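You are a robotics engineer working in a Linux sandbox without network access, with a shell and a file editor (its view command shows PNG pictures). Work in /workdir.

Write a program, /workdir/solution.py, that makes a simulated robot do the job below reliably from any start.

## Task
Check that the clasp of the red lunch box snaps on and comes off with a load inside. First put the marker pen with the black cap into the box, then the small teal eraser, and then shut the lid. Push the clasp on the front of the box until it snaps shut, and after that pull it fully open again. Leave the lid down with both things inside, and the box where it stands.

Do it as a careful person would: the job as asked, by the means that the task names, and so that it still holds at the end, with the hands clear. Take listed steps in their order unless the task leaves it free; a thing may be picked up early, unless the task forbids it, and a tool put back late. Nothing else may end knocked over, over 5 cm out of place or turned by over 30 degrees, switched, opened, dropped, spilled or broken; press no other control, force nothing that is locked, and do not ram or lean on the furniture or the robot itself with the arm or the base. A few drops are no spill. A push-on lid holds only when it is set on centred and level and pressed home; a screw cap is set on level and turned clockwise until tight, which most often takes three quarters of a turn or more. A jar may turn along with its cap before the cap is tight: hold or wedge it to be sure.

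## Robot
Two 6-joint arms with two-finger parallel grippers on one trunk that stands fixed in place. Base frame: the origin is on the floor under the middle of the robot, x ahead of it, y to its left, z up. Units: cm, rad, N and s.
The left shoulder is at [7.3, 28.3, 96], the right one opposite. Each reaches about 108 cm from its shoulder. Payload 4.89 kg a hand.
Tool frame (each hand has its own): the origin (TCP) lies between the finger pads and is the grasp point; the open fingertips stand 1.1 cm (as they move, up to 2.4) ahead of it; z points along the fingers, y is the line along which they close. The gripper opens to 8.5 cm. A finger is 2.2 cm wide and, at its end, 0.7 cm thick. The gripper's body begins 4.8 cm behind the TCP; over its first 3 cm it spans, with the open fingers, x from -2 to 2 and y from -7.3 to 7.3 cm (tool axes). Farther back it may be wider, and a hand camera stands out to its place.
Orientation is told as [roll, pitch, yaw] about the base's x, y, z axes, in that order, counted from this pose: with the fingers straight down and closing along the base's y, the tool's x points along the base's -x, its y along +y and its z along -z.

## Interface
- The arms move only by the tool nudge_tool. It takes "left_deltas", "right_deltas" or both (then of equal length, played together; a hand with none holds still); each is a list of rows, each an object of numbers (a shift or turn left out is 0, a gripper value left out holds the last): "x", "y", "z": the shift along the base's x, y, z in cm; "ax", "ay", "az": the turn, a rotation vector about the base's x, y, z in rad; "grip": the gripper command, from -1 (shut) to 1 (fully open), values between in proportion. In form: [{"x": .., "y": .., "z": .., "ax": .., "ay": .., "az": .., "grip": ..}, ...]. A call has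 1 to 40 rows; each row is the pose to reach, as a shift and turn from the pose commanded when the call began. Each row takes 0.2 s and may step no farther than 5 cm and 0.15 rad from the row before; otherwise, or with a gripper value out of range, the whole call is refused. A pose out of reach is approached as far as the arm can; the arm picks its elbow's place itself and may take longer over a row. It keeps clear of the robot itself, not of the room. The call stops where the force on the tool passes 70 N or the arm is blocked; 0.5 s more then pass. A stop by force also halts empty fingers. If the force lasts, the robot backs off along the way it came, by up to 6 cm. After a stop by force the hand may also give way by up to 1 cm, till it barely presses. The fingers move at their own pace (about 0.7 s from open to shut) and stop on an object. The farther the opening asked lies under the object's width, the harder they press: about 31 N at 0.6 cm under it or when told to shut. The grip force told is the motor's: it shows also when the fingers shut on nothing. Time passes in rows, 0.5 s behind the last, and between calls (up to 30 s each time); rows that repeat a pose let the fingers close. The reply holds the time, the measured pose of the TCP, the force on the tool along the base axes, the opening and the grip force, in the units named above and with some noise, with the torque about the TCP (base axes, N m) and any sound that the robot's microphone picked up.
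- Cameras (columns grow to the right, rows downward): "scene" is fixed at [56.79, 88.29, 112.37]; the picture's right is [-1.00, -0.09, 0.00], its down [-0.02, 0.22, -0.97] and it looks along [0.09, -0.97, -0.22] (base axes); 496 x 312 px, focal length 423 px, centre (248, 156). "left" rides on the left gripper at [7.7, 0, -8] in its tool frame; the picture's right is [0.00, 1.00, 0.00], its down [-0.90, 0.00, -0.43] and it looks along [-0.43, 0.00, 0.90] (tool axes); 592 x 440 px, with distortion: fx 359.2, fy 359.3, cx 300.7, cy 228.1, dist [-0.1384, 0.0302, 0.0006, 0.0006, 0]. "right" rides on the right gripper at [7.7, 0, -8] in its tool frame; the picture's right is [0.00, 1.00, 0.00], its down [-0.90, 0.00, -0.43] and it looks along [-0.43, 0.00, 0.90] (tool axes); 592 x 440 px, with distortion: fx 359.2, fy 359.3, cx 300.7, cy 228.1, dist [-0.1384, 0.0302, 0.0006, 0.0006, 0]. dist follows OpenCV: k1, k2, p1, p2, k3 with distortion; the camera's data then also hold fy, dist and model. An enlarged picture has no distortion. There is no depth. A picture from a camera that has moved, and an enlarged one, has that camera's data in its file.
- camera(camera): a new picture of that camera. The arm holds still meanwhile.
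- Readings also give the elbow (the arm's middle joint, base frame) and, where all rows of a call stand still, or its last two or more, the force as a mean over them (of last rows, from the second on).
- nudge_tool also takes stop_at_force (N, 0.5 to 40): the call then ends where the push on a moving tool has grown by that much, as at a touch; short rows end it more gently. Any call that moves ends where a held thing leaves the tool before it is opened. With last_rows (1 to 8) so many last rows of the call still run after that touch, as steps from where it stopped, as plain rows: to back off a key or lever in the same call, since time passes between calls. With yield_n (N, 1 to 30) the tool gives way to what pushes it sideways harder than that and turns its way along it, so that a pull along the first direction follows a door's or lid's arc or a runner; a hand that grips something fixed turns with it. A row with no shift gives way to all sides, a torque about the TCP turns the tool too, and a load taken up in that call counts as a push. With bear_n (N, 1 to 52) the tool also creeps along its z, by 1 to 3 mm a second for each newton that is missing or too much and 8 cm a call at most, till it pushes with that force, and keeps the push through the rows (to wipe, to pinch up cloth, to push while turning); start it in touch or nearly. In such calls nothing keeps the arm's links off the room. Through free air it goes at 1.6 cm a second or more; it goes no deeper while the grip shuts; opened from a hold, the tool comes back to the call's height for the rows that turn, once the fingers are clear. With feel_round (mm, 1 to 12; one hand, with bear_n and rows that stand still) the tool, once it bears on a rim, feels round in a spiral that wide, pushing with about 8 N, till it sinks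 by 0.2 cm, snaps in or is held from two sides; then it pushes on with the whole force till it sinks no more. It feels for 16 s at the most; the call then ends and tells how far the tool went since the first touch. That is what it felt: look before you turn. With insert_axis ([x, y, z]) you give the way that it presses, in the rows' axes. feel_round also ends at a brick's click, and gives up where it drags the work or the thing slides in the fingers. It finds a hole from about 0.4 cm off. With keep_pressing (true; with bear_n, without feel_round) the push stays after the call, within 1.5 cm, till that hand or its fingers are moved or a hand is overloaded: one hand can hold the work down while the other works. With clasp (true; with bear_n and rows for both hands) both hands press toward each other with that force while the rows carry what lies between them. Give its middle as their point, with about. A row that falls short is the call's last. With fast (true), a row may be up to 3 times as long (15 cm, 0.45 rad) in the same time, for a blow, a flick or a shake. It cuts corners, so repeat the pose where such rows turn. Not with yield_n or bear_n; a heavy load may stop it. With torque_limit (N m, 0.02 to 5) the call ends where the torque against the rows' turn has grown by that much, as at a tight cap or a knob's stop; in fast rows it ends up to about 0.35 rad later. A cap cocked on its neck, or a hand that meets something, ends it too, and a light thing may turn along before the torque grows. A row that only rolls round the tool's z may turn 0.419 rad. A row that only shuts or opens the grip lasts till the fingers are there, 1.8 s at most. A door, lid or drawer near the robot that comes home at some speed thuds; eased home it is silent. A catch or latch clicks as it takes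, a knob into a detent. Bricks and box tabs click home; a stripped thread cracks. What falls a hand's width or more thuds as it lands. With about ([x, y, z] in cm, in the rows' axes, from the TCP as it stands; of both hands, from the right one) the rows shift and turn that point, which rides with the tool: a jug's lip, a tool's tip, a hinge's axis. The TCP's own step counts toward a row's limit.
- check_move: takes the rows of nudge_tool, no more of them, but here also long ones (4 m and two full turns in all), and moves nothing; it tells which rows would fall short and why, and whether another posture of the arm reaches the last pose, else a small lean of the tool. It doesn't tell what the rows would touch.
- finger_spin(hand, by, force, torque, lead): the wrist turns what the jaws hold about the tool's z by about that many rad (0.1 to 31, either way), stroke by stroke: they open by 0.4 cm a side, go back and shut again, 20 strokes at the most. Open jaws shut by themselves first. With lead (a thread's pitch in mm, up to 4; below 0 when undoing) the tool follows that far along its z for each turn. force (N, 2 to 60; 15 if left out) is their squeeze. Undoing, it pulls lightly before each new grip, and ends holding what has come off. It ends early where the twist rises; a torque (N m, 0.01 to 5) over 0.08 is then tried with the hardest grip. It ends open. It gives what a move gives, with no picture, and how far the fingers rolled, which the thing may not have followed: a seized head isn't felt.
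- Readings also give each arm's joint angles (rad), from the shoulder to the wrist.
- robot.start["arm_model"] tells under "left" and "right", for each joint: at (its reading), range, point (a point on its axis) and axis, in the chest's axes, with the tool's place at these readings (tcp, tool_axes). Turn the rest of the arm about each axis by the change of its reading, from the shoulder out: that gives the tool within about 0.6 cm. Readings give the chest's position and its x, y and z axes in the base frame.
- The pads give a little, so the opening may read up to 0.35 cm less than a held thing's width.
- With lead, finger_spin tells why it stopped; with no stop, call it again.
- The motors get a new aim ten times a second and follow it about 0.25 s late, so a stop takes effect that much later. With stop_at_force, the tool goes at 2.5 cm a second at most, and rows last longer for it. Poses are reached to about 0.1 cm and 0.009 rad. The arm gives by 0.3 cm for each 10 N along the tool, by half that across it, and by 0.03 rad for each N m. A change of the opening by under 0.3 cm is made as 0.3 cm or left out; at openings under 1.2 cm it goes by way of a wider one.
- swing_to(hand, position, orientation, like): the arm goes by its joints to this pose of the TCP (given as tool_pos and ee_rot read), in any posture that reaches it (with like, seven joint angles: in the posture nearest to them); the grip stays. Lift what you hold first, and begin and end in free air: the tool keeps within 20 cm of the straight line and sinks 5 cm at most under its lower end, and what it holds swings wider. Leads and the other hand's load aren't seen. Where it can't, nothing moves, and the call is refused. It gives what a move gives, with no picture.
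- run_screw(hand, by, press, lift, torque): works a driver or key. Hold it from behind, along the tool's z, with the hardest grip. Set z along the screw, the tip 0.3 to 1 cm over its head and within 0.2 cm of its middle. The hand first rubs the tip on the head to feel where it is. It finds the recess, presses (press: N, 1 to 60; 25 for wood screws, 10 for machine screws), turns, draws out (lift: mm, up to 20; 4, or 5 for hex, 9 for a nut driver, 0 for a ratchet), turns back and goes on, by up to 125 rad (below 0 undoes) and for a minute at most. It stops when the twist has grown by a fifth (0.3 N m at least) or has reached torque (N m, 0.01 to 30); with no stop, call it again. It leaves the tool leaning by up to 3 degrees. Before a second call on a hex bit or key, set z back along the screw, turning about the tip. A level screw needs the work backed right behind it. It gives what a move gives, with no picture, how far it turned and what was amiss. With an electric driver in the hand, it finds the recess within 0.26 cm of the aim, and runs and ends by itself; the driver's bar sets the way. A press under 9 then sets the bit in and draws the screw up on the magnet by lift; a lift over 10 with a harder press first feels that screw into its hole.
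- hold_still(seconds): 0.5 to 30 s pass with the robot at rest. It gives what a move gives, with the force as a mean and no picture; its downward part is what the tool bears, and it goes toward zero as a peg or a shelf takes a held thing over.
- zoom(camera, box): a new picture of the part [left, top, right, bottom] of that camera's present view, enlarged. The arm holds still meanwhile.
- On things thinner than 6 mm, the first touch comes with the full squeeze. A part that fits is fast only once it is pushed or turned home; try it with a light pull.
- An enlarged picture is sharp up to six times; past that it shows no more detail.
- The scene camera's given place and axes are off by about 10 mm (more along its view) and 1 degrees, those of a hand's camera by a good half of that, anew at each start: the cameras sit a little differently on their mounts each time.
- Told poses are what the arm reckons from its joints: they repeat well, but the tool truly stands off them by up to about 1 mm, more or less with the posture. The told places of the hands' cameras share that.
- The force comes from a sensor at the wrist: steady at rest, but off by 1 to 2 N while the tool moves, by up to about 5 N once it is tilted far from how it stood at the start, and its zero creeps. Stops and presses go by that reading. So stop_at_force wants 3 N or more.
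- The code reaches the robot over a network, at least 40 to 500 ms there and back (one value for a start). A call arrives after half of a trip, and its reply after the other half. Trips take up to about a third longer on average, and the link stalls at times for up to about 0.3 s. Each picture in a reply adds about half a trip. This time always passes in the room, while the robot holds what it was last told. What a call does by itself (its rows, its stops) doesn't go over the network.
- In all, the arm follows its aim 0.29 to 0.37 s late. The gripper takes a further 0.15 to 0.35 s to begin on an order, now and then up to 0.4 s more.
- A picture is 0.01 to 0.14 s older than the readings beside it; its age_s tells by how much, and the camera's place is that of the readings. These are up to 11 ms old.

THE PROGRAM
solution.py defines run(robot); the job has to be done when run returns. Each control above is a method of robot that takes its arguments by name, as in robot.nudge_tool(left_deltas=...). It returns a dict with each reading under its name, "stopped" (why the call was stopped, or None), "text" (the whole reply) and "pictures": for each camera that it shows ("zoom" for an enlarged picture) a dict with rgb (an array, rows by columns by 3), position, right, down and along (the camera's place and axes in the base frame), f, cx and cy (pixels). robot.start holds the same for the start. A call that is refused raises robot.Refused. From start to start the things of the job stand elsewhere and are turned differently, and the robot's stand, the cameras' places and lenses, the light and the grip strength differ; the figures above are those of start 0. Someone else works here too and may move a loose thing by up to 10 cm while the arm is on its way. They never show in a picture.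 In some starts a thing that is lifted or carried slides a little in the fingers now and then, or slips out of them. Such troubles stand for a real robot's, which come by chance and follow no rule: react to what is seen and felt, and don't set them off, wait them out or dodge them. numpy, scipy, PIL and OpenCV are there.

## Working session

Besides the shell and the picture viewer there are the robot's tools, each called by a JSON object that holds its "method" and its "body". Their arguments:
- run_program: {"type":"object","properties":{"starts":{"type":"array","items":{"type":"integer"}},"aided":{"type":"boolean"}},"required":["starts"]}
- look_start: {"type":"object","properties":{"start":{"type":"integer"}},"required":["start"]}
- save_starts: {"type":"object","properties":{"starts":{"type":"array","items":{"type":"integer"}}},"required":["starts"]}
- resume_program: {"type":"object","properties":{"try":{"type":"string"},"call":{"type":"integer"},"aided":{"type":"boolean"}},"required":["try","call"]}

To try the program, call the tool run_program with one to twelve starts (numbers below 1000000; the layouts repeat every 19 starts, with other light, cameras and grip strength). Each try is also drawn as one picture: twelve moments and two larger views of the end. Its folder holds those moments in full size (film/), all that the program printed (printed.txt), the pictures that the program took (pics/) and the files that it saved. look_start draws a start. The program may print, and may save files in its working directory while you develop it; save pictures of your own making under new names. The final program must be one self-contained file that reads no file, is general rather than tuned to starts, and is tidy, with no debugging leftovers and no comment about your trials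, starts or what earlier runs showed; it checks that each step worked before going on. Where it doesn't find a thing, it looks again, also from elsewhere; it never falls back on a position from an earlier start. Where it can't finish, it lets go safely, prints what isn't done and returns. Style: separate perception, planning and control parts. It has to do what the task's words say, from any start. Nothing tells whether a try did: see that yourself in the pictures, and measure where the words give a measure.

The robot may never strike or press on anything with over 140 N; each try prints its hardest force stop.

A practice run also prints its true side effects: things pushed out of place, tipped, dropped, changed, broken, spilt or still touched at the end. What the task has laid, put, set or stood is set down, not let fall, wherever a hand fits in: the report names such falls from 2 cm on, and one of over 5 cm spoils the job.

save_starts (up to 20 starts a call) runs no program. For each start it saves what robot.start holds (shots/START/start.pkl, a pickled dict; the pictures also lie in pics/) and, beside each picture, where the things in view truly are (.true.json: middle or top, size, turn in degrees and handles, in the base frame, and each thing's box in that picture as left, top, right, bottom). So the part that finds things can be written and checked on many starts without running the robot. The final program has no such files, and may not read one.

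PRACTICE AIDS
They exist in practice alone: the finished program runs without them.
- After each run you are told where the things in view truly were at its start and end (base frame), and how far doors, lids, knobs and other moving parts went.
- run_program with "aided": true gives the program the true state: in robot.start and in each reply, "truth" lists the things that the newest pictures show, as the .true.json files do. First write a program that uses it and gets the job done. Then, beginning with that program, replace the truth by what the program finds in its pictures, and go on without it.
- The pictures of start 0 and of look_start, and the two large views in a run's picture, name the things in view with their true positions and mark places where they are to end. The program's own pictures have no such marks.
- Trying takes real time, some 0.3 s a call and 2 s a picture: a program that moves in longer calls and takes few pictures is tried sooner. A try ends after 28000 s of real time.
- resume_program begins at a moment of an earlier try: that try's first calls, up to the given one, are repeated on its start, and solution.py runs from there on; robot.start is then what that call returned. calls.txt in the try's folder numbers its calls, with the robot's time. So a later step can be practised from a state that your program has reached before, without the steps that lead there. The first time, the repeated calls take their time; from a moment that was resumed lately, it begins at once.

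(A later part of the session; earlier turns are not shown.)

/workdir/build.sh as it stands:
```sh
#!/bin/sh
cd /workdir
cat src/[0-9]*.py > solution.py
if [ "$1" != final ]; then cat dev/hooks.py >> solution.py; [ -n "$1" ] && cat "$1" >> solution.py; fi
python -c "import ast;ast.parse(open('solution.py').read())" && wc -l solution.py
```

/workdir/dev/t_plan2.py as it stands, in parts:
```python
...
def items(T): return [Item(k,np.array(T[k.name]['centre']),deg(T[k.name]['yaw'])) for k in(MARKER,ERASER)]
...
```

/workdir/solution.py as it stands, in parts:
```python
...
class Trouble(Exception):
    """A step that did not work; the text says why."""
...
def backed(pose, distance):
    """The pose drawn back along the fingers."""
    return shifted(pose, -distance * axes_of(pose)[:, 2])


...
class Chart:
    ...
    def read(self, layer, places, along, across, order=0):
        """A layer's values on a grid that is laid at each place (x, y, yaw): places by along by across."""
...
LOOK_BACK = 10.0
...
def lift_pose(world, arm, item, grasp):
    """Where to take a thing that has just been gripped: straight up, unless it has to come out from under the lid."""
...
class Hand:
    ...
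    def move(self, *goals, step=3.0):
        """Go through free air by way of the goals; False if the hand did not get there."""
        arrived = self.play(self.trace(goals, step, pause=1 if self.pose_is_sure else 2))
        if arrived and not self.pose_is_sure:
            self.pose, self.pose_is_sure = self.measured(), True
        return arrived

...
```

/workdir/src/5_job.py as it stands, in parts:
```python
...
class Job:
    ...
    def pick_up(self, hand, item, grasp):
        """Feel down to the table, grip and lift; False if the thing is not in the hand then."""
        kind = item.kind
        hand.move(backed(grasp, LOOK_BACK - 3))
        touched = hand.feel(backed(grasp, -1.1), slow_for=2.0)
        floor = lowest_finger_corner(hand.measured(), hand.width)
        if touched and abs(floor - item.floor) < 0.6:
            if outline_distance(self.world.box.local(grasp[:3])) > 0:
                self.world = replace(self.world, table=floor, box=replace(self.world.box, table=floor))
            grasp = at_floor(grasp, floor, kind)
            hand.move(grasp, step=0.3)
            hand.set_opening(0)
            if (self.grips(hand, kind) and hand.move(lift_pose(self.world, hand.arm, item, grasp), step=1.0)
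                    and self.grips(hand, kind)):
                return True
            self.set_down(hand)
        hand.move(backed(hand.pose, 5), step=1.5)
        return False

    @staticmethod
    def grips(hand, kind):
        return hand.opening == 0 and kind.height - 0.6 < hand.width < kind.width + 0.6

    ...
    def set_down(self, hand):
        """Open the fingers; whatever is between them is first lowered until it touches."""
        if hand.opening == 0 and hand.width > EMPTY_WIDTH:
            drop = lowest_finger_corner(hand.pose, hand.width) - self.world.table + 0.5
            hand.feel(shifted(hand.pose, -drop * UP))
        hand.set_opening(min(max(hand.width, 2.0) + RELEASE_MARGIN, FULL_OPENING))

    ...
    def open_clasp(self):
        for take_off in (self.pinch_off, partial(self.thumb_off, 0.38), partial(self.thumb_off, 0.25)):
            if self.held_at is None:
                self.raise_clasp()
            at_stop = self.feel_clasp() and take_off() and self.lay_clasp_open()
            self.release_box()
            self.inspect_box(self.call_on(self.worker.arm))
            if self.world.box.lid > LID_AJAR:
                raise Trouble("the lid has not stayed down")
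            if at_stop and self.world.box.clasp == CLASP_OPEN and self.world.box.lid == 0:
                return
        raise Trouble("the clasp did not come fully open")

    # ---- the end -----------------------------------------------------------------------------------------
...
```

{"method": "run_program", "body": {"starts": [100,101,102,103,104,105,106,107,108,109,110,111]}}

```text
start 100: the program ran to its end; ended at 238 s after 106 calls; force stops 0; side effects: none; picture: runs/025_start100/film.png
truly, at the start (base frame, cm): marker pen middle [71.8, -12.9, 76.9], turned -162.0 degrees; lunch box middle [68.1, 23.1, 78.1], turned -85.0 degrees; eraser middle [75.8, -24.0, 76.6], turned 33.0 degrees; lunch box lid middle [79.2, 24.2, 87.0], turned to 105.0 degrees (shut 0.0, open 105.0); lunch box clasp middle [59.4, 22.3, 78.8], turned to 70.1 degrees (shut 0.0, open 80.0)
truly, at the end (base frame, cm): marker pen middle [70.1, 23.3, 77.3], turned -85.0 degrees; lunch box middle [68.1, 23.1, 78.1], turned -85.0 degrees; eraser middle [65.9, 22.9, 77.0], turned 95.0 degrees; lunch box lid middle [67.9, 23.1, 82.7], turned to -0.0 degrees (shut 0.0, open 105.0); lunch box clasp middle [59.5, 22.3, 78.5], turned to 80.0 degrees (shut 0.0, open 80.0)
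truly, parts that move: lunch box lid turns from 0 (shut) to 105 (open) degrees: 105 at the start, -0 to 105 on the way, -0 at the end; lunch box clasp turns from 0 (shut) to 80 (open) degrees: 70.1 at the start, -0 to 80 on the way, 80 at the end; near front hook tab turns from 90 (shut) to 0 (open) degrees: 20 at the start, 20 to 36 on the way, 36 at the end; near lid corner tab turns from 90 (shut) to 0 (open) degrees: 41.9 at the start, 41.9 to 41.9 on the way, 41.9 at the end; near lid side flap turns from 90 (shut) to 0 (open) degrees: 31.9 at the start, 31.9 to 31.9 on the way, 31.9 at the end; near end wall turns from 90 (shut) to 0 (open) degrees: 38 at the start, 38 to 38 on the way, 38 at the end; near back hook tab turns from 90 (shut) to 0 (open) degrees: 62 at the start, 62 to 62 on the way, 62 at the end; front wall turns from 90 (shut) to 0 (open) degrees: 52 at the start, -0.1 to 52 on the way, -0.1 at the end
Done: both things are in the box, the lid is down, and the clasp snapped shut and is open again.

start 101: the program ran to its end; ended at 277 s after 111 calls; force stops 0; side effects: none; picture: runs/025_start101/film.png
truly, at the start (base frame, cm): marker pen middle [71.5, -18.2, 76.9], turned -18.0 degrees; lunch box middle [70.0, 15.0, 78.1], turned -90.0 degrees; eraser middle [66.0, -6.5, 76.6], turned -108.0 degrees; lunch box lid middle [81.2, 15.0, 87.0], turned to 105.0 degrees (shut 0.0, open 105.0); lunch box clasp middle [61.3, 15.0, 78.8], turned to 70.1 degrees (shut 0.0, open 80.0)
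truly, at the end (base frame, cm): marker pen middle [71.8, 15.1, 77.3], turned -90.0 degrees; lunch box middle [70.0, 15.0, 78.1], turned -90.0 degrees; eraser middle [67.5, 14.8, 77.0], turned -91.0 degrees; lunch box lid middle [69.8, 15.0, 82.7], turned to -0.0 degrees (shut 0.0, open 105.0); lunch box clasp middle [61.4, 15.0, 78.5], turned to 80.0 degrees (shut 0.0, open 80.0)
truly, parts that move: lunch box lid turns from 0 (shut) to 105 (open) degrees: 105 at the start, -0 to 105 on the way, -0 at the end; lunch box clasp turns from 0 (shut) to 80 (open) degrees: 70.1 at the start, -0 to 80 on the way, 80 at the end; near front hook tab turns from 90 (shut) to 0 (open) degrees: 36 at the start, 36 to 36 on the way, 36 at the end; near front hook tab turns from 90 (shut) to 0 (open) degrees: -0 at the start, -0 to -0 on the way, -0 at the end; far lid corner tab turns from 90 (shut) to 0 (open) degrees: -0 at the start, -0 to -0 on the way, -0 at the end; near front hook tab turns from 90 (shut) to 0 (open) degrees: 18 at the start, 18 to 18 on the way, 18 at the end; far lid corner tab turns from 90 (shut) to 0 (open) degrees: 0 at the start, 0 to 0 on the way, 0 at the end; near front hook tab turns from 90 (shut) to 0 (open) degrees: 20 at the start, 20 to 36 on the way, 36 at the end
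Done: both things are in the box, the lid is down, and the clasp snapped shut and is open again.

start 102: the program ran to its end; ended at 283 s after 110 calls; force stops 0; side effects: none; picture: runs/025_start102/film.png
truly, at the start (base frame, cm): marker pen middle [85.3, -13.6, 76.9], turned -82.0 degrees; lunch box middle [77.9, 17.2, 78.1], turned -96.0 degrees; eraser middle [70.2, -9.6, 76.6], turned -169.0 degrees; lunch box lid middle [89.0, 16.1, 87.0], turned to 105.0 degrees (shut 0.0, open 105.0); lunch box clasp middle [69.2, 18.1, 78.8], turned to 70.1 degrees (shut 0.0, open 80.0)
truly, at the end (base frame, cm): marker pen middle [79.8, 16.8, 77.3], turned -96.0 degrees; lunch box middle [77.9, 17.2, 78.1], turned -96.0 degrees; eraser middle [75.5, 17.3, 77.0], turned -96.0 degrees; lunch box lid middle [77.6, 17.2, 82.7], turned to -0.0 degrees (shut 0.0, open 105.0); lunch box clasp middle [69.3, 18.1, 78.5], turned to 80.0 degrees (shut 0.0, open 80.0)
truly, parts that move: lunch box lid turns from 0 (shut) to 105 (open) degrees: 105 at the start, -0 to 105 on the way, -0 at the end; lunch box clasp turns from 0 (shut) to 80 (open) degrees: 70.1 at the start, -0 to 80 on the way, 80 at the end; near lid corner tab turns from 90 (shut) to 0 (open) degrees: 41.9 at the start, 0 to 41.9 on the way, 41.9 at the end; near lid side flap turns from 90 (shut) to 0 (open) degrees: 31.9 at the start, 31.9 to 31.9 on the way, 31.9 at the end; near front hook tab turns from 90 (shut) to 0 (open) degrees: 20 at the start, 20 to 20 on the way, 20 at the end; near end wall turns from 90 (shut) to 0 (open) degrees: 38 at the start, 38 to 38 on the way, 38 at the end; near back hook tab turns from 90 (shut) to 0 (open) degrees: 62 at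 the start, 62 to 62 on the way, 62 at the end; front wall turns from 90 (shut) to 0 (open) degrees: 52 at the start, 13 to 52 on the way, 13 at the end
Done: both things are in the box, the lid is down, and the clasp snapped shut and is open again.

start 103: the program ran to its end; ended at 326 s after 135 calls; force stops 0; side effects: none; picture: runs/025_start103/film.png
truly, at the start (base frame, cm): marker pen middle [76.6, -16.6, 76.9], turned 167.0 degrees; lunch box middle [73.1, 30.7, 78.1], turned -84.0 degrees; eraser middle [89.7, 4.2, 76.6], turned 73.0 degrees; lunch box lid middle [84.2, 31.9, 87.0], turned to 105.0 degrees (shut 0.0, open 105.0); lunch box clasp middle [64.5, 29.7, 78.8], turned to 70.1 degrees (shut 0.0, open 80.0)
truly, at the end (base frame, cm): marker pen middle [75.3, 31.2, 77.3], turned 97.0 degrees; lunch box middle [73.1, 30.7, 78.1], turned -83.0 degrees; eraser middle [70.9, 30.0, 77.0], turned 96.0 degrees; lunch box lid middle [72.9, 30.6, 82.7], turned to -0.0 degrees (shut 0.0, open 105.0); lunch box clasp middle [64.5, 29.7, 78.5], turned to 80.0 degrees (shut 0.0, open 80.0)
truly, parts that move: lunch box lid turns from 0 (shut) to 105 (open) degrees: 105 at the start, -0 to 105 on the way, -0 at the end; lunch box clasp turns from 0 (shut) to 80 (open) degrees: 70.1 at the start, -0 to 80 on the way, 80 at the end; near front hook tab turns from 90 (shut) to 0 (open) degrees: 20 at the start, 20 to 20 on the way, 20 at the end; near back hook tab turns from 90 (shut) to 0 (open) degrees: 62 at the start, 62 to 62 on the way, 62 at the end; near end wall turns from 90 (shut) to 0 (open) degrees: 38 at the start, 38 to 38 on the way, 38 at the end; near lid corner tab turns from 90 (shut) to 0 (open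) degrees: 41.9 at the start, 0 to 41.9 on the way, 0 at the end; near lid side flap turns from 90 (shut) to 0 (open) degrees: 31.9 at the start, 31.9 to 31.9 on the way, 31.9 at the end; front wall turns from 90 (shut) to 0 (open) degrees: 52 at the start, -0.1 to 52 on the way, -0.1 at the end
Done: both things are in the box, the lid is down, and the clasp snapped shut and is open again.

start 104: the program ran to its end; ended at 235 s after 107 calls; force stops 0; side effects: none; picture: runs/025_start104/film.png
truly, at the start (base frame, cm): marker pen middle [73.0, -13.0, 76.9], turned -69.0 degrees; lunch box middle [66.4, 29.6, 78.1], turned -81.0 degrees; eraser middle [82.6, 4.7, 76.6], turned 98.0 degrees; lunch box lid middle [77.5, 31.3, 87.0], turned to 105.0 degrees (shut 0.0, open 105.0); lunch box clasp middle [57.8, 28.2, 78.8], turned to 70.1 degrees (shut 0.0, open 80.0)
truly, at the end (base frame, cm): marker pen middle [68.4, 29.9, 77.3], turned -81.0 degrees; lunch box middle [66.4, 29.6, 78.1], turned -81.0 degrees; eraser middle [64.3, 29.3, 77.0], turned 99.0 degrees; lunch box lid middle [66.1, 29.5, 82.7], turned to -0.0 degrees (shut 0.0, open 105.0); lunch box clasp middle [57.8, 28.2, 78.5], turned to 80.0 degrees (shut 0.0, open 80.0)
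truly, parts that move: lunch box lid turns from 0 (shut) to 105 (open) degrees: 105 at the start, -0 to 105 on the way, -0 at the end; lunch box clasp turns from 0 (shut) to 80 (open) degrees: 70.1 at the start, -0 to 80 on the way, 80 at the end; near front hook tab turns from 90 (shut) to 0 (open) degrees: 20 at the start, 20 to 36 on the way, 36 at the end; near lid corner tab turns from 90 (shut) to 0 (open) degrees: 41.9 at the start, 0 to 41.9 on the way, 0 at the end; near end wall turns from 90 (shut) to 0 (open) degrees: 38 at the start, 38 to 38 on the way, 38 at the end; near lid side flap turns from 90 (shut) to 0 (open) degrees: 31.9 at the start, 31.9 to 31.9 on the way, 31.9 at the end; near back hook tab turns from 90 (shut) to 0 (open) degrees: 62 at the start, 62 to 62 on the way, 62 at the end; near lid corner tab turns from 90 (shut) to 0 (open) degrees: 41.9 at the start, 41.9 to 41.9 on the way, 41.9 at the end
Done: both things are in the box, the lid is down, and the clasp snapped shut and is open again.

start 105: the program ran to its end; ended at 250 s after 109 calls; force stops 0; side effects: none; picture: runs/025_start105/film.png
truly, at the start (base frame, cm): marker pen middle [80.0, -11.9, 76.9], turned 89.0 degrees; lunch box middle [74.0, 28.4, 78.1], turned -82.0 degrees; eraser middle [64.7, -12.9, 76.6], turned -65.0 degrees; lunch box lid middle [85.1, 29.9, 87.0], turned to 105.0 degrees (shut 0.0, open 105.0); lunch box clasp middle [65.4, 27.2, 78.8], turned to 70.1 degrees (shut 0.0, open 80.0)
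truly, at the end (base frame, cm): marker pen middle [76.0, 28.9, 77.3], turned 98.0 degrees; lunch box middle [74.0, 28.4, 78.1], turned -82.0 degrees; eraser middle [71.6, 28.0, 77.0], turned -82.0 degrees; lunch box lid middle [73.7, 28.4, 82.7], turned to -0.0 degrees (shut 0.0, open 105.0); lunch box clasp middle [65.4, 27.2, 78.5], turned to 80.0 degrees (shut 0.0, open 80.0)
truly, parts that move: lunch box lid turns from 0 (shut) to 105 (open) degrees: 105 at the start, -0 to 105 on the way, -0 at the end; lunch box clasp turns from 0 (shut) to 80 (open) degrees: 70.1 at the start, -0 to 80 on the way, 80 at the end; near lid corner tab turns from 90 (shut) to 0 (open) degrees: 41.9 at the start, 41.9 to 41.9 on the way, 41.9 at the end; near lid side flap turns from 90 (shut) to 0 (open) degrees: 31.9 at the start, 31.9 to 31.9 on the way, 31.9 at the end; near end wall turns from 90 (shut) to 0 (open) degrees: 38 at the start, 38 to 38 on the way, 38 at the end; near back hook tab turns from 90 (shut) to 0 (open) degrees: 62 at the start, 62 to 62 on the way, 62 at the end; front wall turns from 90 (shut) to 0 (open) degrees: 52 at the start, -0.1 to 52 on the way, -0.1 at the end; near lid corner tab turns from 90 (shut) to 0 (open) degrees: 41.9 at the start, 41.9 to 41.9 on the way, 41.9 at the end
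Done: both things are in the box, the lid is down, and the clasp snapped shut and is open again.

start 106: the program ran to its end; ended at 268 s after 125 calls; force stops 0; side effects: none; picture: runs/025_start106/film.png
truly, at the start (base frame, cm): marker pen middle [76.6, -16.5, 76.9], turned 85.0 degrees; lunch box middle [70.0, 20.0, 78.1], turned -90.0 degrees; eraser middle [61.8, -12.3, 76.6], turned 70.0 degrees; lunch box lid middle [81.2, 20.0, 87.0], turned to 105.0 degrees (shut 0.0, open 105.0); lunch box clasp middle [61.3, 20.0, 78.8], turned to 70.1 degrees (shut 0.0, open 80.0)
truly, at the end (base frame, cm): marker pen middle [72.2, 19.8, 77.3], turned 90.0 degrees; lunch box middle [70.0, 20.0, 78.1], turned -90.0 degrees; eraser middle [67.6, 20.0, 77.0], turned 90.0 degrees; lunch box lid middle [69.7, 20.0, 82.7], turned to -0.0 degrees (shut 0.0, open 105.0); lunch box clasp middle [61.3, 20.0, 78.5], turned to 80.0 degrees (shut 0.0, open 80.0)
truly, parts that move: lunch box lid turns from 0 (shut) to 105 (open) degrees: 105 at the start, -0 to 105 on the way, -0 at the end; lunch box clasp turns from 0 (shut) to 80 (open) degrees: 70.1 at the start, -0 to 80 on the way, 80 at the end; near front hook tab turns from 90 (shut) to 0 (open) degrees: 20 at the start, 20 to 36 on the way, 36 at the end; near lid corner tab turns from 90 (shut) to 0 (open) degrees: 41.9 at the start, 41.9 to 41.9 on the way, 41.9 at the end; near lid side flap turns from 90 (shut) to 0 (open) degrees: 31.9 at the start, 31.9 to 31.9 on the way, 31.9 at the end; near back hook tab turns from 90 (shut) to 0 (open) degrees: 62 at the start, 62 to 62 on the way, 62 at the end; near end wall turns from 90 (shut) to 0 (open) degrees: 38 at the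 start, 38 to 38 on the way, 38 at the end; front wall turns from 90 (shut) to 0 (open) degrees: 52 at the start, -0.1 to 52 on the way, 13 at the end
Done: both things are in the box, the lid is down, and the clasp snapped shut and is open again.

start 107: the program ran to its end; ended at 328 s after 147 calls; force stops 0; side effects: none; picture: runs/025_start107/film.png
truly, at the start (base frame, cm): marker pen middle [79.4, -11.1, 76.9], turned -40.0 degrees; lunch box middle [77.8, 22.2, 78.1], turned -91.0 degrees; eraser middle [87.5, -0.2, 76.6], turned 137.0 degrees; lunch box lid middle [89.0, 22.1, 87.0], turned to 105.0 degrees (shut 0.0, open 105.0); lunch box clasp middle [69.1, 22.3, 78.8], turned to 70.1 degrees (shut 0.0, open 80.0)
truly, at the end (base frame, cm): marker pen middle [79.9, 22.2, 77.3], turned -90.0 degrees; lunch box middle [77.9, 22.2, 78.1], turned -91.0 degrees; eraser middle [75.6, 22.2, 77.0], turned 89.0 degrees; lunch box lid middle [77.6, 22.2, 82.7], turned to -0.0 degrees (shut 0.0, open 105.0); lunch box clasp middle [69.2, 22.3, 78.5], turned to 80.0 degrees (shut 0.0, open 80.0)
truly, parts that move: lunch box lid turns from 0 (shut) to 105 (open) degrees: 105 at the start, -0 to 105 on the way, -0 at the end; lunch box clasp turns from 0 (shut) to 80 (open) degrees: 70.1 at the start, -0 to 80 on the way, 80 at the end; near end wall turns from 90 (shut) to 0 (open) degrees: 38 at the start, 38 to 38 on the way, 38 at the end; near front hook tab turns from 90 (shut) to 0 (open) degrees: 20 at the start, 20 to 20 on the way, 20 at the end; near back hook tab turns from 90 (shut) to 0 (open) degrees: 62 at the start, 62 to 62 on the way, 62 at the end; near lid side flap turns from 90 (shut) to 0 (open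) degrees: 31.9 at the start, 31.9 to 31.9 on the way, 31.9 at the end; near lid corner tab turns from 90 (shut) to 0 (open) degrees: 41.9 at the start, 41.9 to 41.9 on the way, 41.9 at the end; front wall turns from 90 (shut) to 0 (open) degrees: 52 at the start, 13 to 52 on the way, 13 at the end
Done: both things are in the box, the lid is down, and the clasp snapped shut and is open again.

start 108: the program ran to its end; ended at 258 s after 108 calls; force stops 0; side effects: none; picture: runs/025_start108/film.png
truly, at the start (base frame, cm): marker pen middle [83.0, -20.0, 76.9], turned -90.0 degrees; lunch box middle [76.0, 14.5, 78.1], turned -90.0 degrees; eraser middle [78.0, -24.7, 76.6], turned 89.0 degrees; lunch box lid middle [87.2, 14.6, 87.0], turned to 105.0 degrees (shut 0.0, open 105.0); lunch box clasp middle [67.3, 14.4, 78.8], turned to 70.1 degrees (shut 0.0, open 80.0)
truly, at the end (base frame, cm): marker pen middle [78.0, 14.3, 77.3], turned -90.0 degrees; lunch box middle [76.0, 14.5, 78.1], turned -89.0 degrees; eraser middle [73.7, 14.4, 77.0], turned 91.0 degrees; lunch box lid middle [75.7, 14.5, 82.7], turned to -0.0 degrees (shut 0.0, open 105.0); lunch box clasp middle [67.3, 14.4, 78.5], turned to 80.0 degrees (shut 0.0, open 80.0)
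truly, parts that move: lunch box lid turns from 0 (shut) to 105 (open) degrees: 105 at the start, -0 to 105 on the way, -0 at the end; lunch box clasp turns from 0 (shut) to 80 (open) degrees: 70.1 at the start, -0 to 80 on the way, 80 at the end; near lid corner tab turns from 90 (shut) to 0 (open) degrees: 41.9 at the start, 41.9 to 41.9 on the way, 41.9 at the end; near lid side flap turns from 90 (shut) to 0 (open) degrees: 31.9 at the start, 31.9 to 31.9 on the way, 31.9 at the end; near front hook tab turns from 90 (shut) to 0 (open) degrees: 20 at the start, -0 to 36 on the way, 36 at the end; near end wall turns from 90 (shut) to 0 (open) degrees: 38 at the start, 38 to 38 on the way, 38 at the end; near back hook tab turns from 90 (shut) to 0 (open) degrees: 62 at the start, 62 to 62 on the way, 62 at the end; front wall turns from 90 (shut) to 0 (open) degrees: 52 at the start, 13 to 52 on the way, 13 at the end
Done: both things are in the box, the lid is down, and the clasp snapped shut and is open again.

start 109: the program ran to its end; ended at 274 s after 108 calls; force stops 0; side effects: none; picture: runs/025_start109/film.png
truly, at the start (base frame, cm): marker pen middle [78.0, -15.0, 76.9], turned -90.0 degrees; lunch box middle [71.7, 20.4, 78.1], turned -101.0 degrees; eraser middle [72.6, -22.1, 76.6], turned -57.0 degrees; lunch box lid middle [82.7, 18.2, 87.0], turned to 105.0 degrees (shut 0.0, open 105.0); lunch box clasp middle [63.2, 22.1, 78.8], turned to 70.1 degrees (shut 0.0, open 80.0)
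truly, at the end (base frame, cm): marker pen middle [73.6, 19.9, 77.3], turned -101.0 degrees; lunch box middle [71.7, 20.4, 78.1], turned -101.0 degrees; eraser middle [68.9, 18.4, 77.0], turned -103.0 degrees; lunch box lid middle [71.4, 20.5, 82.7], turned to -0.0 degrees (shut 0.0, open 105.0); lunch box clasp middle [63.2, 22.1, 78.5], turned to 80.0 degrees (shut 0.0, open 80.0)
truly, parts that move: lunch box lid turns from 0 (shut) to 105 (open) degrees: 105 at the start, -0 to 105 on the way, -0 at the end; lunch box clasp turns from 0 (shut) to 80 (open) degrees: 70.1 at the start, -0 to 80 on the way, 80 at the end; near front hook tab turns from 90 (shut) to 0 (open) degrees: 20 at the start, 20 to 36 on the way, 36 at the end; near end wall turns from 90 (shut) to 0 (open) degrees: 38 at the start, 38 to 38 on the way, 38 at the end; near lid corner tab turns from 90 (shut) to 0 (open) degrees: 41.9 at the start, 0 to 41.9 on the way, 41.9 at the end; near lid side flap turns from 90 (shut) to 0 (open) degrees: 31.9 at the start, 31.9 to 31.9 on the way, 31.9 at the end; near back hook tab turns from 90 (shut) to 0 (open) degrees: 62 at the start, 62 to 62 on the way, 62 at the end; near lid corner tab turns from 90 (shut) to 0 (open) degrees: 41.9 at the start, 41.9 to 41.9 on the way, 41.9 at the end
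Done: both things are in the box, the lid is down, and the clasp snapped shut and is open again.

start 110: the program ran to its end; ended at 336 s after 150 calls; force stops 0; side effects: none; picture: runs/025_start110/film.png
truly, at the start (base frame, cm): marker pen middle [74.9, -8.0, 76.9], turned -178.0 degrees; lunch box middle [69.6, 17.7, 78.2], turned -88.0 degrees; eraser middle [87.0, -4.0, 76.6], turned 67.0 degrees; lunch box lid middle [80.8, 18.1, 87.0], turned to 105.0 degrees (shut 0.0, open 105.0); lunch box clasp middle [60.9, 17.4, 78.8], turned to 70.1 degrees (shut 0.0, open 80.0)
truly, at the end (base frame, cm): marker pen middle [71.7, 17.8, 77.3], turned -88.0 degrees; lunch box middle [69.8, 17.7, 78.2], turned -88.0 degrees; eraser middle [67.4, 17.7, 77.0], turned 92.0 degrees; lunch box lid middle [69.5, 17.7, 82.7], turned to -0.0 degrees (shut 0.0, open 105.0); lunch box clasp middle [61.1, 17.5, 78.5], turned to 80.0 degrees (shut 0.0, open 80.0)
truly, parts that move: lunch box lid turns from 0 (shut) to 105 (open) degrees: 105 at the start, -0 to 105 on the way, -0 at the end; lunch box clasp turns from 0 (shut) to 80 (open) degrees: 70.1 at the start, -0 to 80 on the way, 80 at the end; near back hook tab turns from 90 (shut) to 0 (open) degrees: 62 at the start, 62 to 62 on the way, 62 at the end; near lid side flap turns from 90 (shut) to 0 (open) degrees: 31.9 at the start, 31.9 to 31.9 on the way, 31.9 at the end; near end wall turns from 90 (shut) to 0 (open) degrees: 38 at the start, 38 to 38 on the way, 38 at the end; near lid corner tab turns from 90 (shut) to 0 (open) degrees: 41.9 at the start, 41.9 to 41.9 on the way, 41.9 at the end; near front hook tab turns from 90 (shut) to 0 (open) degrees: 20 at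 the start, 20 to 20 on the way, 20 at the end; front wall turns from 90 (shut) to 0 (open) degrees: 52 at the start, -0.1 to 52 on the way, 13 at the end
Done: both things are in the box, the lid is down, and the clasp snapped shut and is open again.

start 111: the program ran to its end; ended at 337 s after 155 calls; force stops 0; side effects: none; picture: runs/025_start111/film.png
truly, at the start (base frame, cm): marker pen middle [83.9, -14.1, 76.9], turned 88.0 degrees; lunch box middle [74.8, 25.1, 78.1], turned -101.0 degrees; eraser middle [70.4, -14.3, 76.6], turned -167.0 degrees; lunch box lid middle [85.8, 22.9, 87.0], turned to 105.0 degrees (shut 0.0, open 105.0); lunch box clasp middle [66.3, 26.8, 78.8], turned to 70.1 degrees (shut 0.0, open 80.0)
truly, at the end (base frame, cm): marker pen middle [76.8, 24.0, 77.3], turned 79.0 degrees; lunch box middle [74.8, 25.1, 78.1], turned -101.0 degrees; eraser middle [72.6, 25.5, 77.0], turned -101.0 degrees; lunch box lid middle [74.6, 25.1, 82.7], turned to -0.0 degrees (shut 0.0, open 105.0); lunch box clasp middle [66.3, 26.8, 78.5], turned to 80.0 degrees (shut 0.0, open 80.0)
truly, parts that move: lunch box lid turns from 0 (shut) to 105 (open) degrees: 105 at the start, -0 to 105 on the way, -0 at the end; lunch box clasp turns from 0 (shut) to 80 (open) degrees: 70.1 at the start, -0 to 80 on the way, 80 at the end; near front hook tab turns from 90 (shut) to 0 (open) degrees: 20 at the start, 20 to 36 on the way, 36 at the end; near lid corner tab turns from 90 (shut) to 0 (open) degrees: 41.9 at the start, 41.9 to 41.9 on the way, 41.9 at the end; near end wall turns from 90 (shut) to 0 (open) degrees: 38 at the start, 38 to 38 on the way, 38 at the end; near lid side flap turns from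 90 (shut) to 0 (open) degrees: 31.9 at the start, 31.9 to 31.9 on the way, 31.9 at the end; near back hook tab turns from 90 (shut) to 0 (open) degrees: 62 at the start, 62 to 62 on the way, 62 at the end; front wall turns from 90 (shut) to 0 (open) degrees: 52 at the start, -0.1 to 52 on the way, -0.1 at the end
Done: both things are in the box, the lid is down, and the clasp snapped shut and is open again.
```

View /workdir/runs/025_start111/film.png

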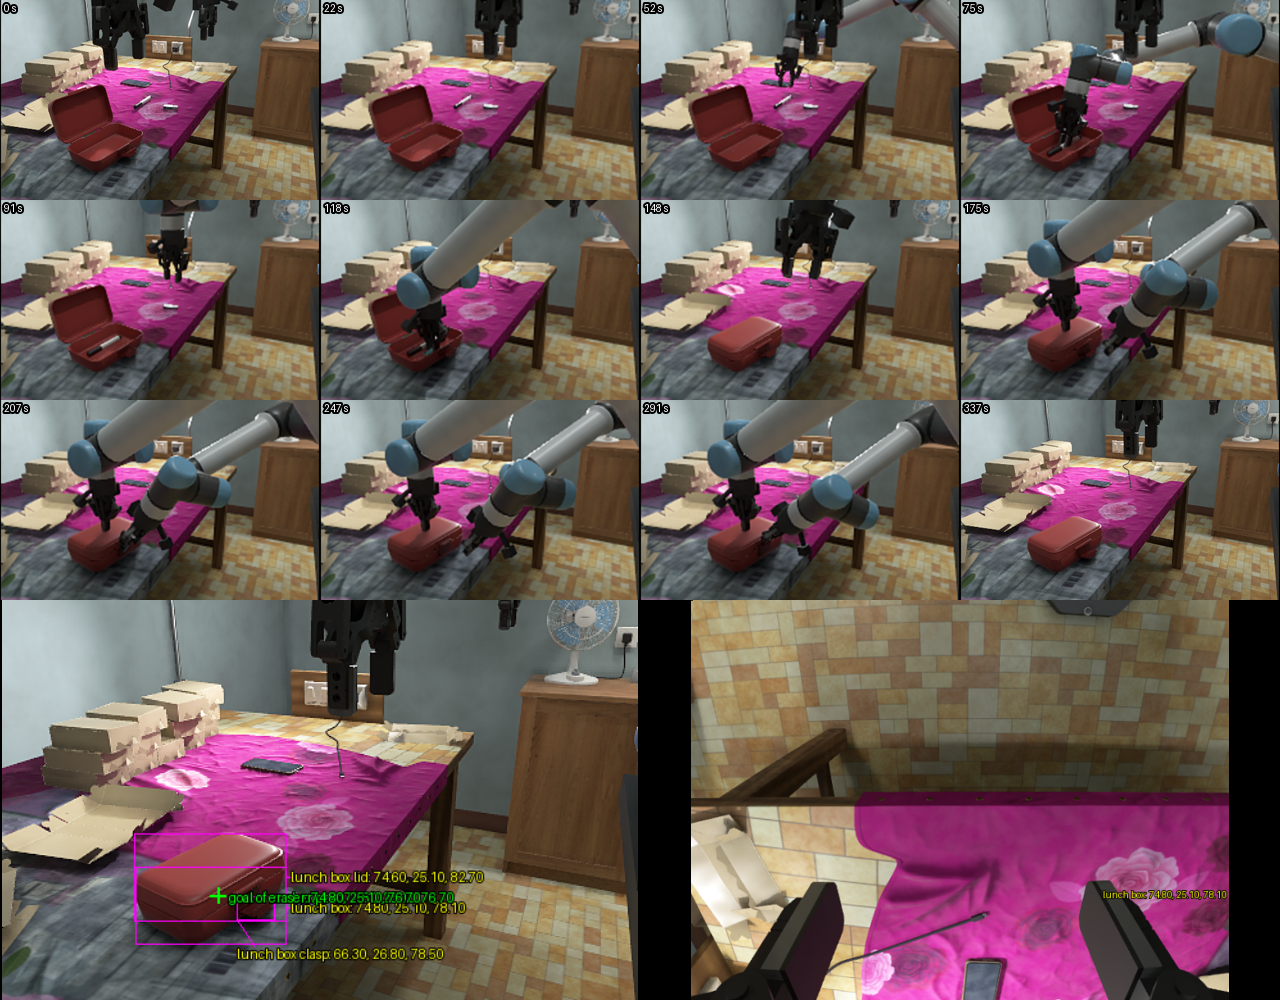

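```bash
cd /workdir && python - <<'E'
import glob,re,collections
bad=0;n=0
for f in sorted(glob.glob('runs/02[234]*/others.txt')):
    seen=collections.defaultdict(set); names=collections.defaultdict(set)
    for l in open(f):
        m=re.match(r'(\d+) (.*?) (\[.*\]) (\S+)',l)
        if not m: continue
        seen[(m[2],m[3])].add(m[4]); names[m[2]].add((m[3],m[4]))
    n+=len(seen)
    for k,v in seen.items():
        if len({abs(float(x)) if x!='None' else 0 for x in v})>1: bad+=1; print(f,k,v)
    if '022_start66' in f or '022_start68' in f:
        print(f,'near front hook tab',sorted(names['near front hook tab']))
print(n,'name+place pairs;',bad,'with a changed angle')
E
```

```text
runs/022_start66/others.txt near front hook tab [('[104.6, -2.9, 78.3]', '20.0'), ('[94.6, 53.8, 77.9]', '18.0'), ('[96.5, 47.8, 79.0]', '36.0')]
runs/022_start68/others.txt near front hook tab [('[104.6, -2.9, 78.3]', '20.0'), ('[96.5, 47.8, 79.0]', '36.0')]
655 name+place pairs; 0 with a changed angle
```

```bash
cd /workdir && cp solution.py tmp/solution_v1.py && python - <<'E'
s=open('src/5_job.py').read()
def rep(a,b):
    global s
    assert s.count(a)==1,a
    s=s.replace(a,b)
rep('''        kind = item.kind
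        hand.move(backed(grasp, LOOK_BACK - 3))''','''        kind, gripped = item.kind, False
        hand.move(backed(grasp, LOOK_BACK - 3))''')
rep('''            if (self.grips(hand, kind) and hand.move(lift_pose(self.world, hand.arm, item, grasp), step=1.0)
                    and self.grips(hand, kind)):
                return True
            self.set_down(hand)
''','''            gripped = self.grips(hand, kind)
            if gripped and hand.move(lift_pose(self.world, hand.arm, item, grasp), step=1.0) and self.grips(hand, kind):
                return True
            self.set_down(hand)
        print(f"The {kind.name} {'was lost in lifting' if gripped else 'was missed'}; looking for it again.")
''')
rep('''        else:
            self.set_down(hand)
        lower = hand.pose
''','''        else:
            print(f"The {kind.name} {'was held up' if self.grips(hand, kind) else 'slipped out'} on the way.")
            self.set_down(hand)
        lower = hand.pose
''')
rep('''                return
        raise Trouble("the clasp did not come fully open")''','''                return
            print("The clasp is not open yet.")
        raise Trouble("the clasp did not come fully open")''')
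open('src/5_job.py','w').write(s)
E
./build.sh final; awk 'length>120' solution.py
```

```text
1591 solution.py
```

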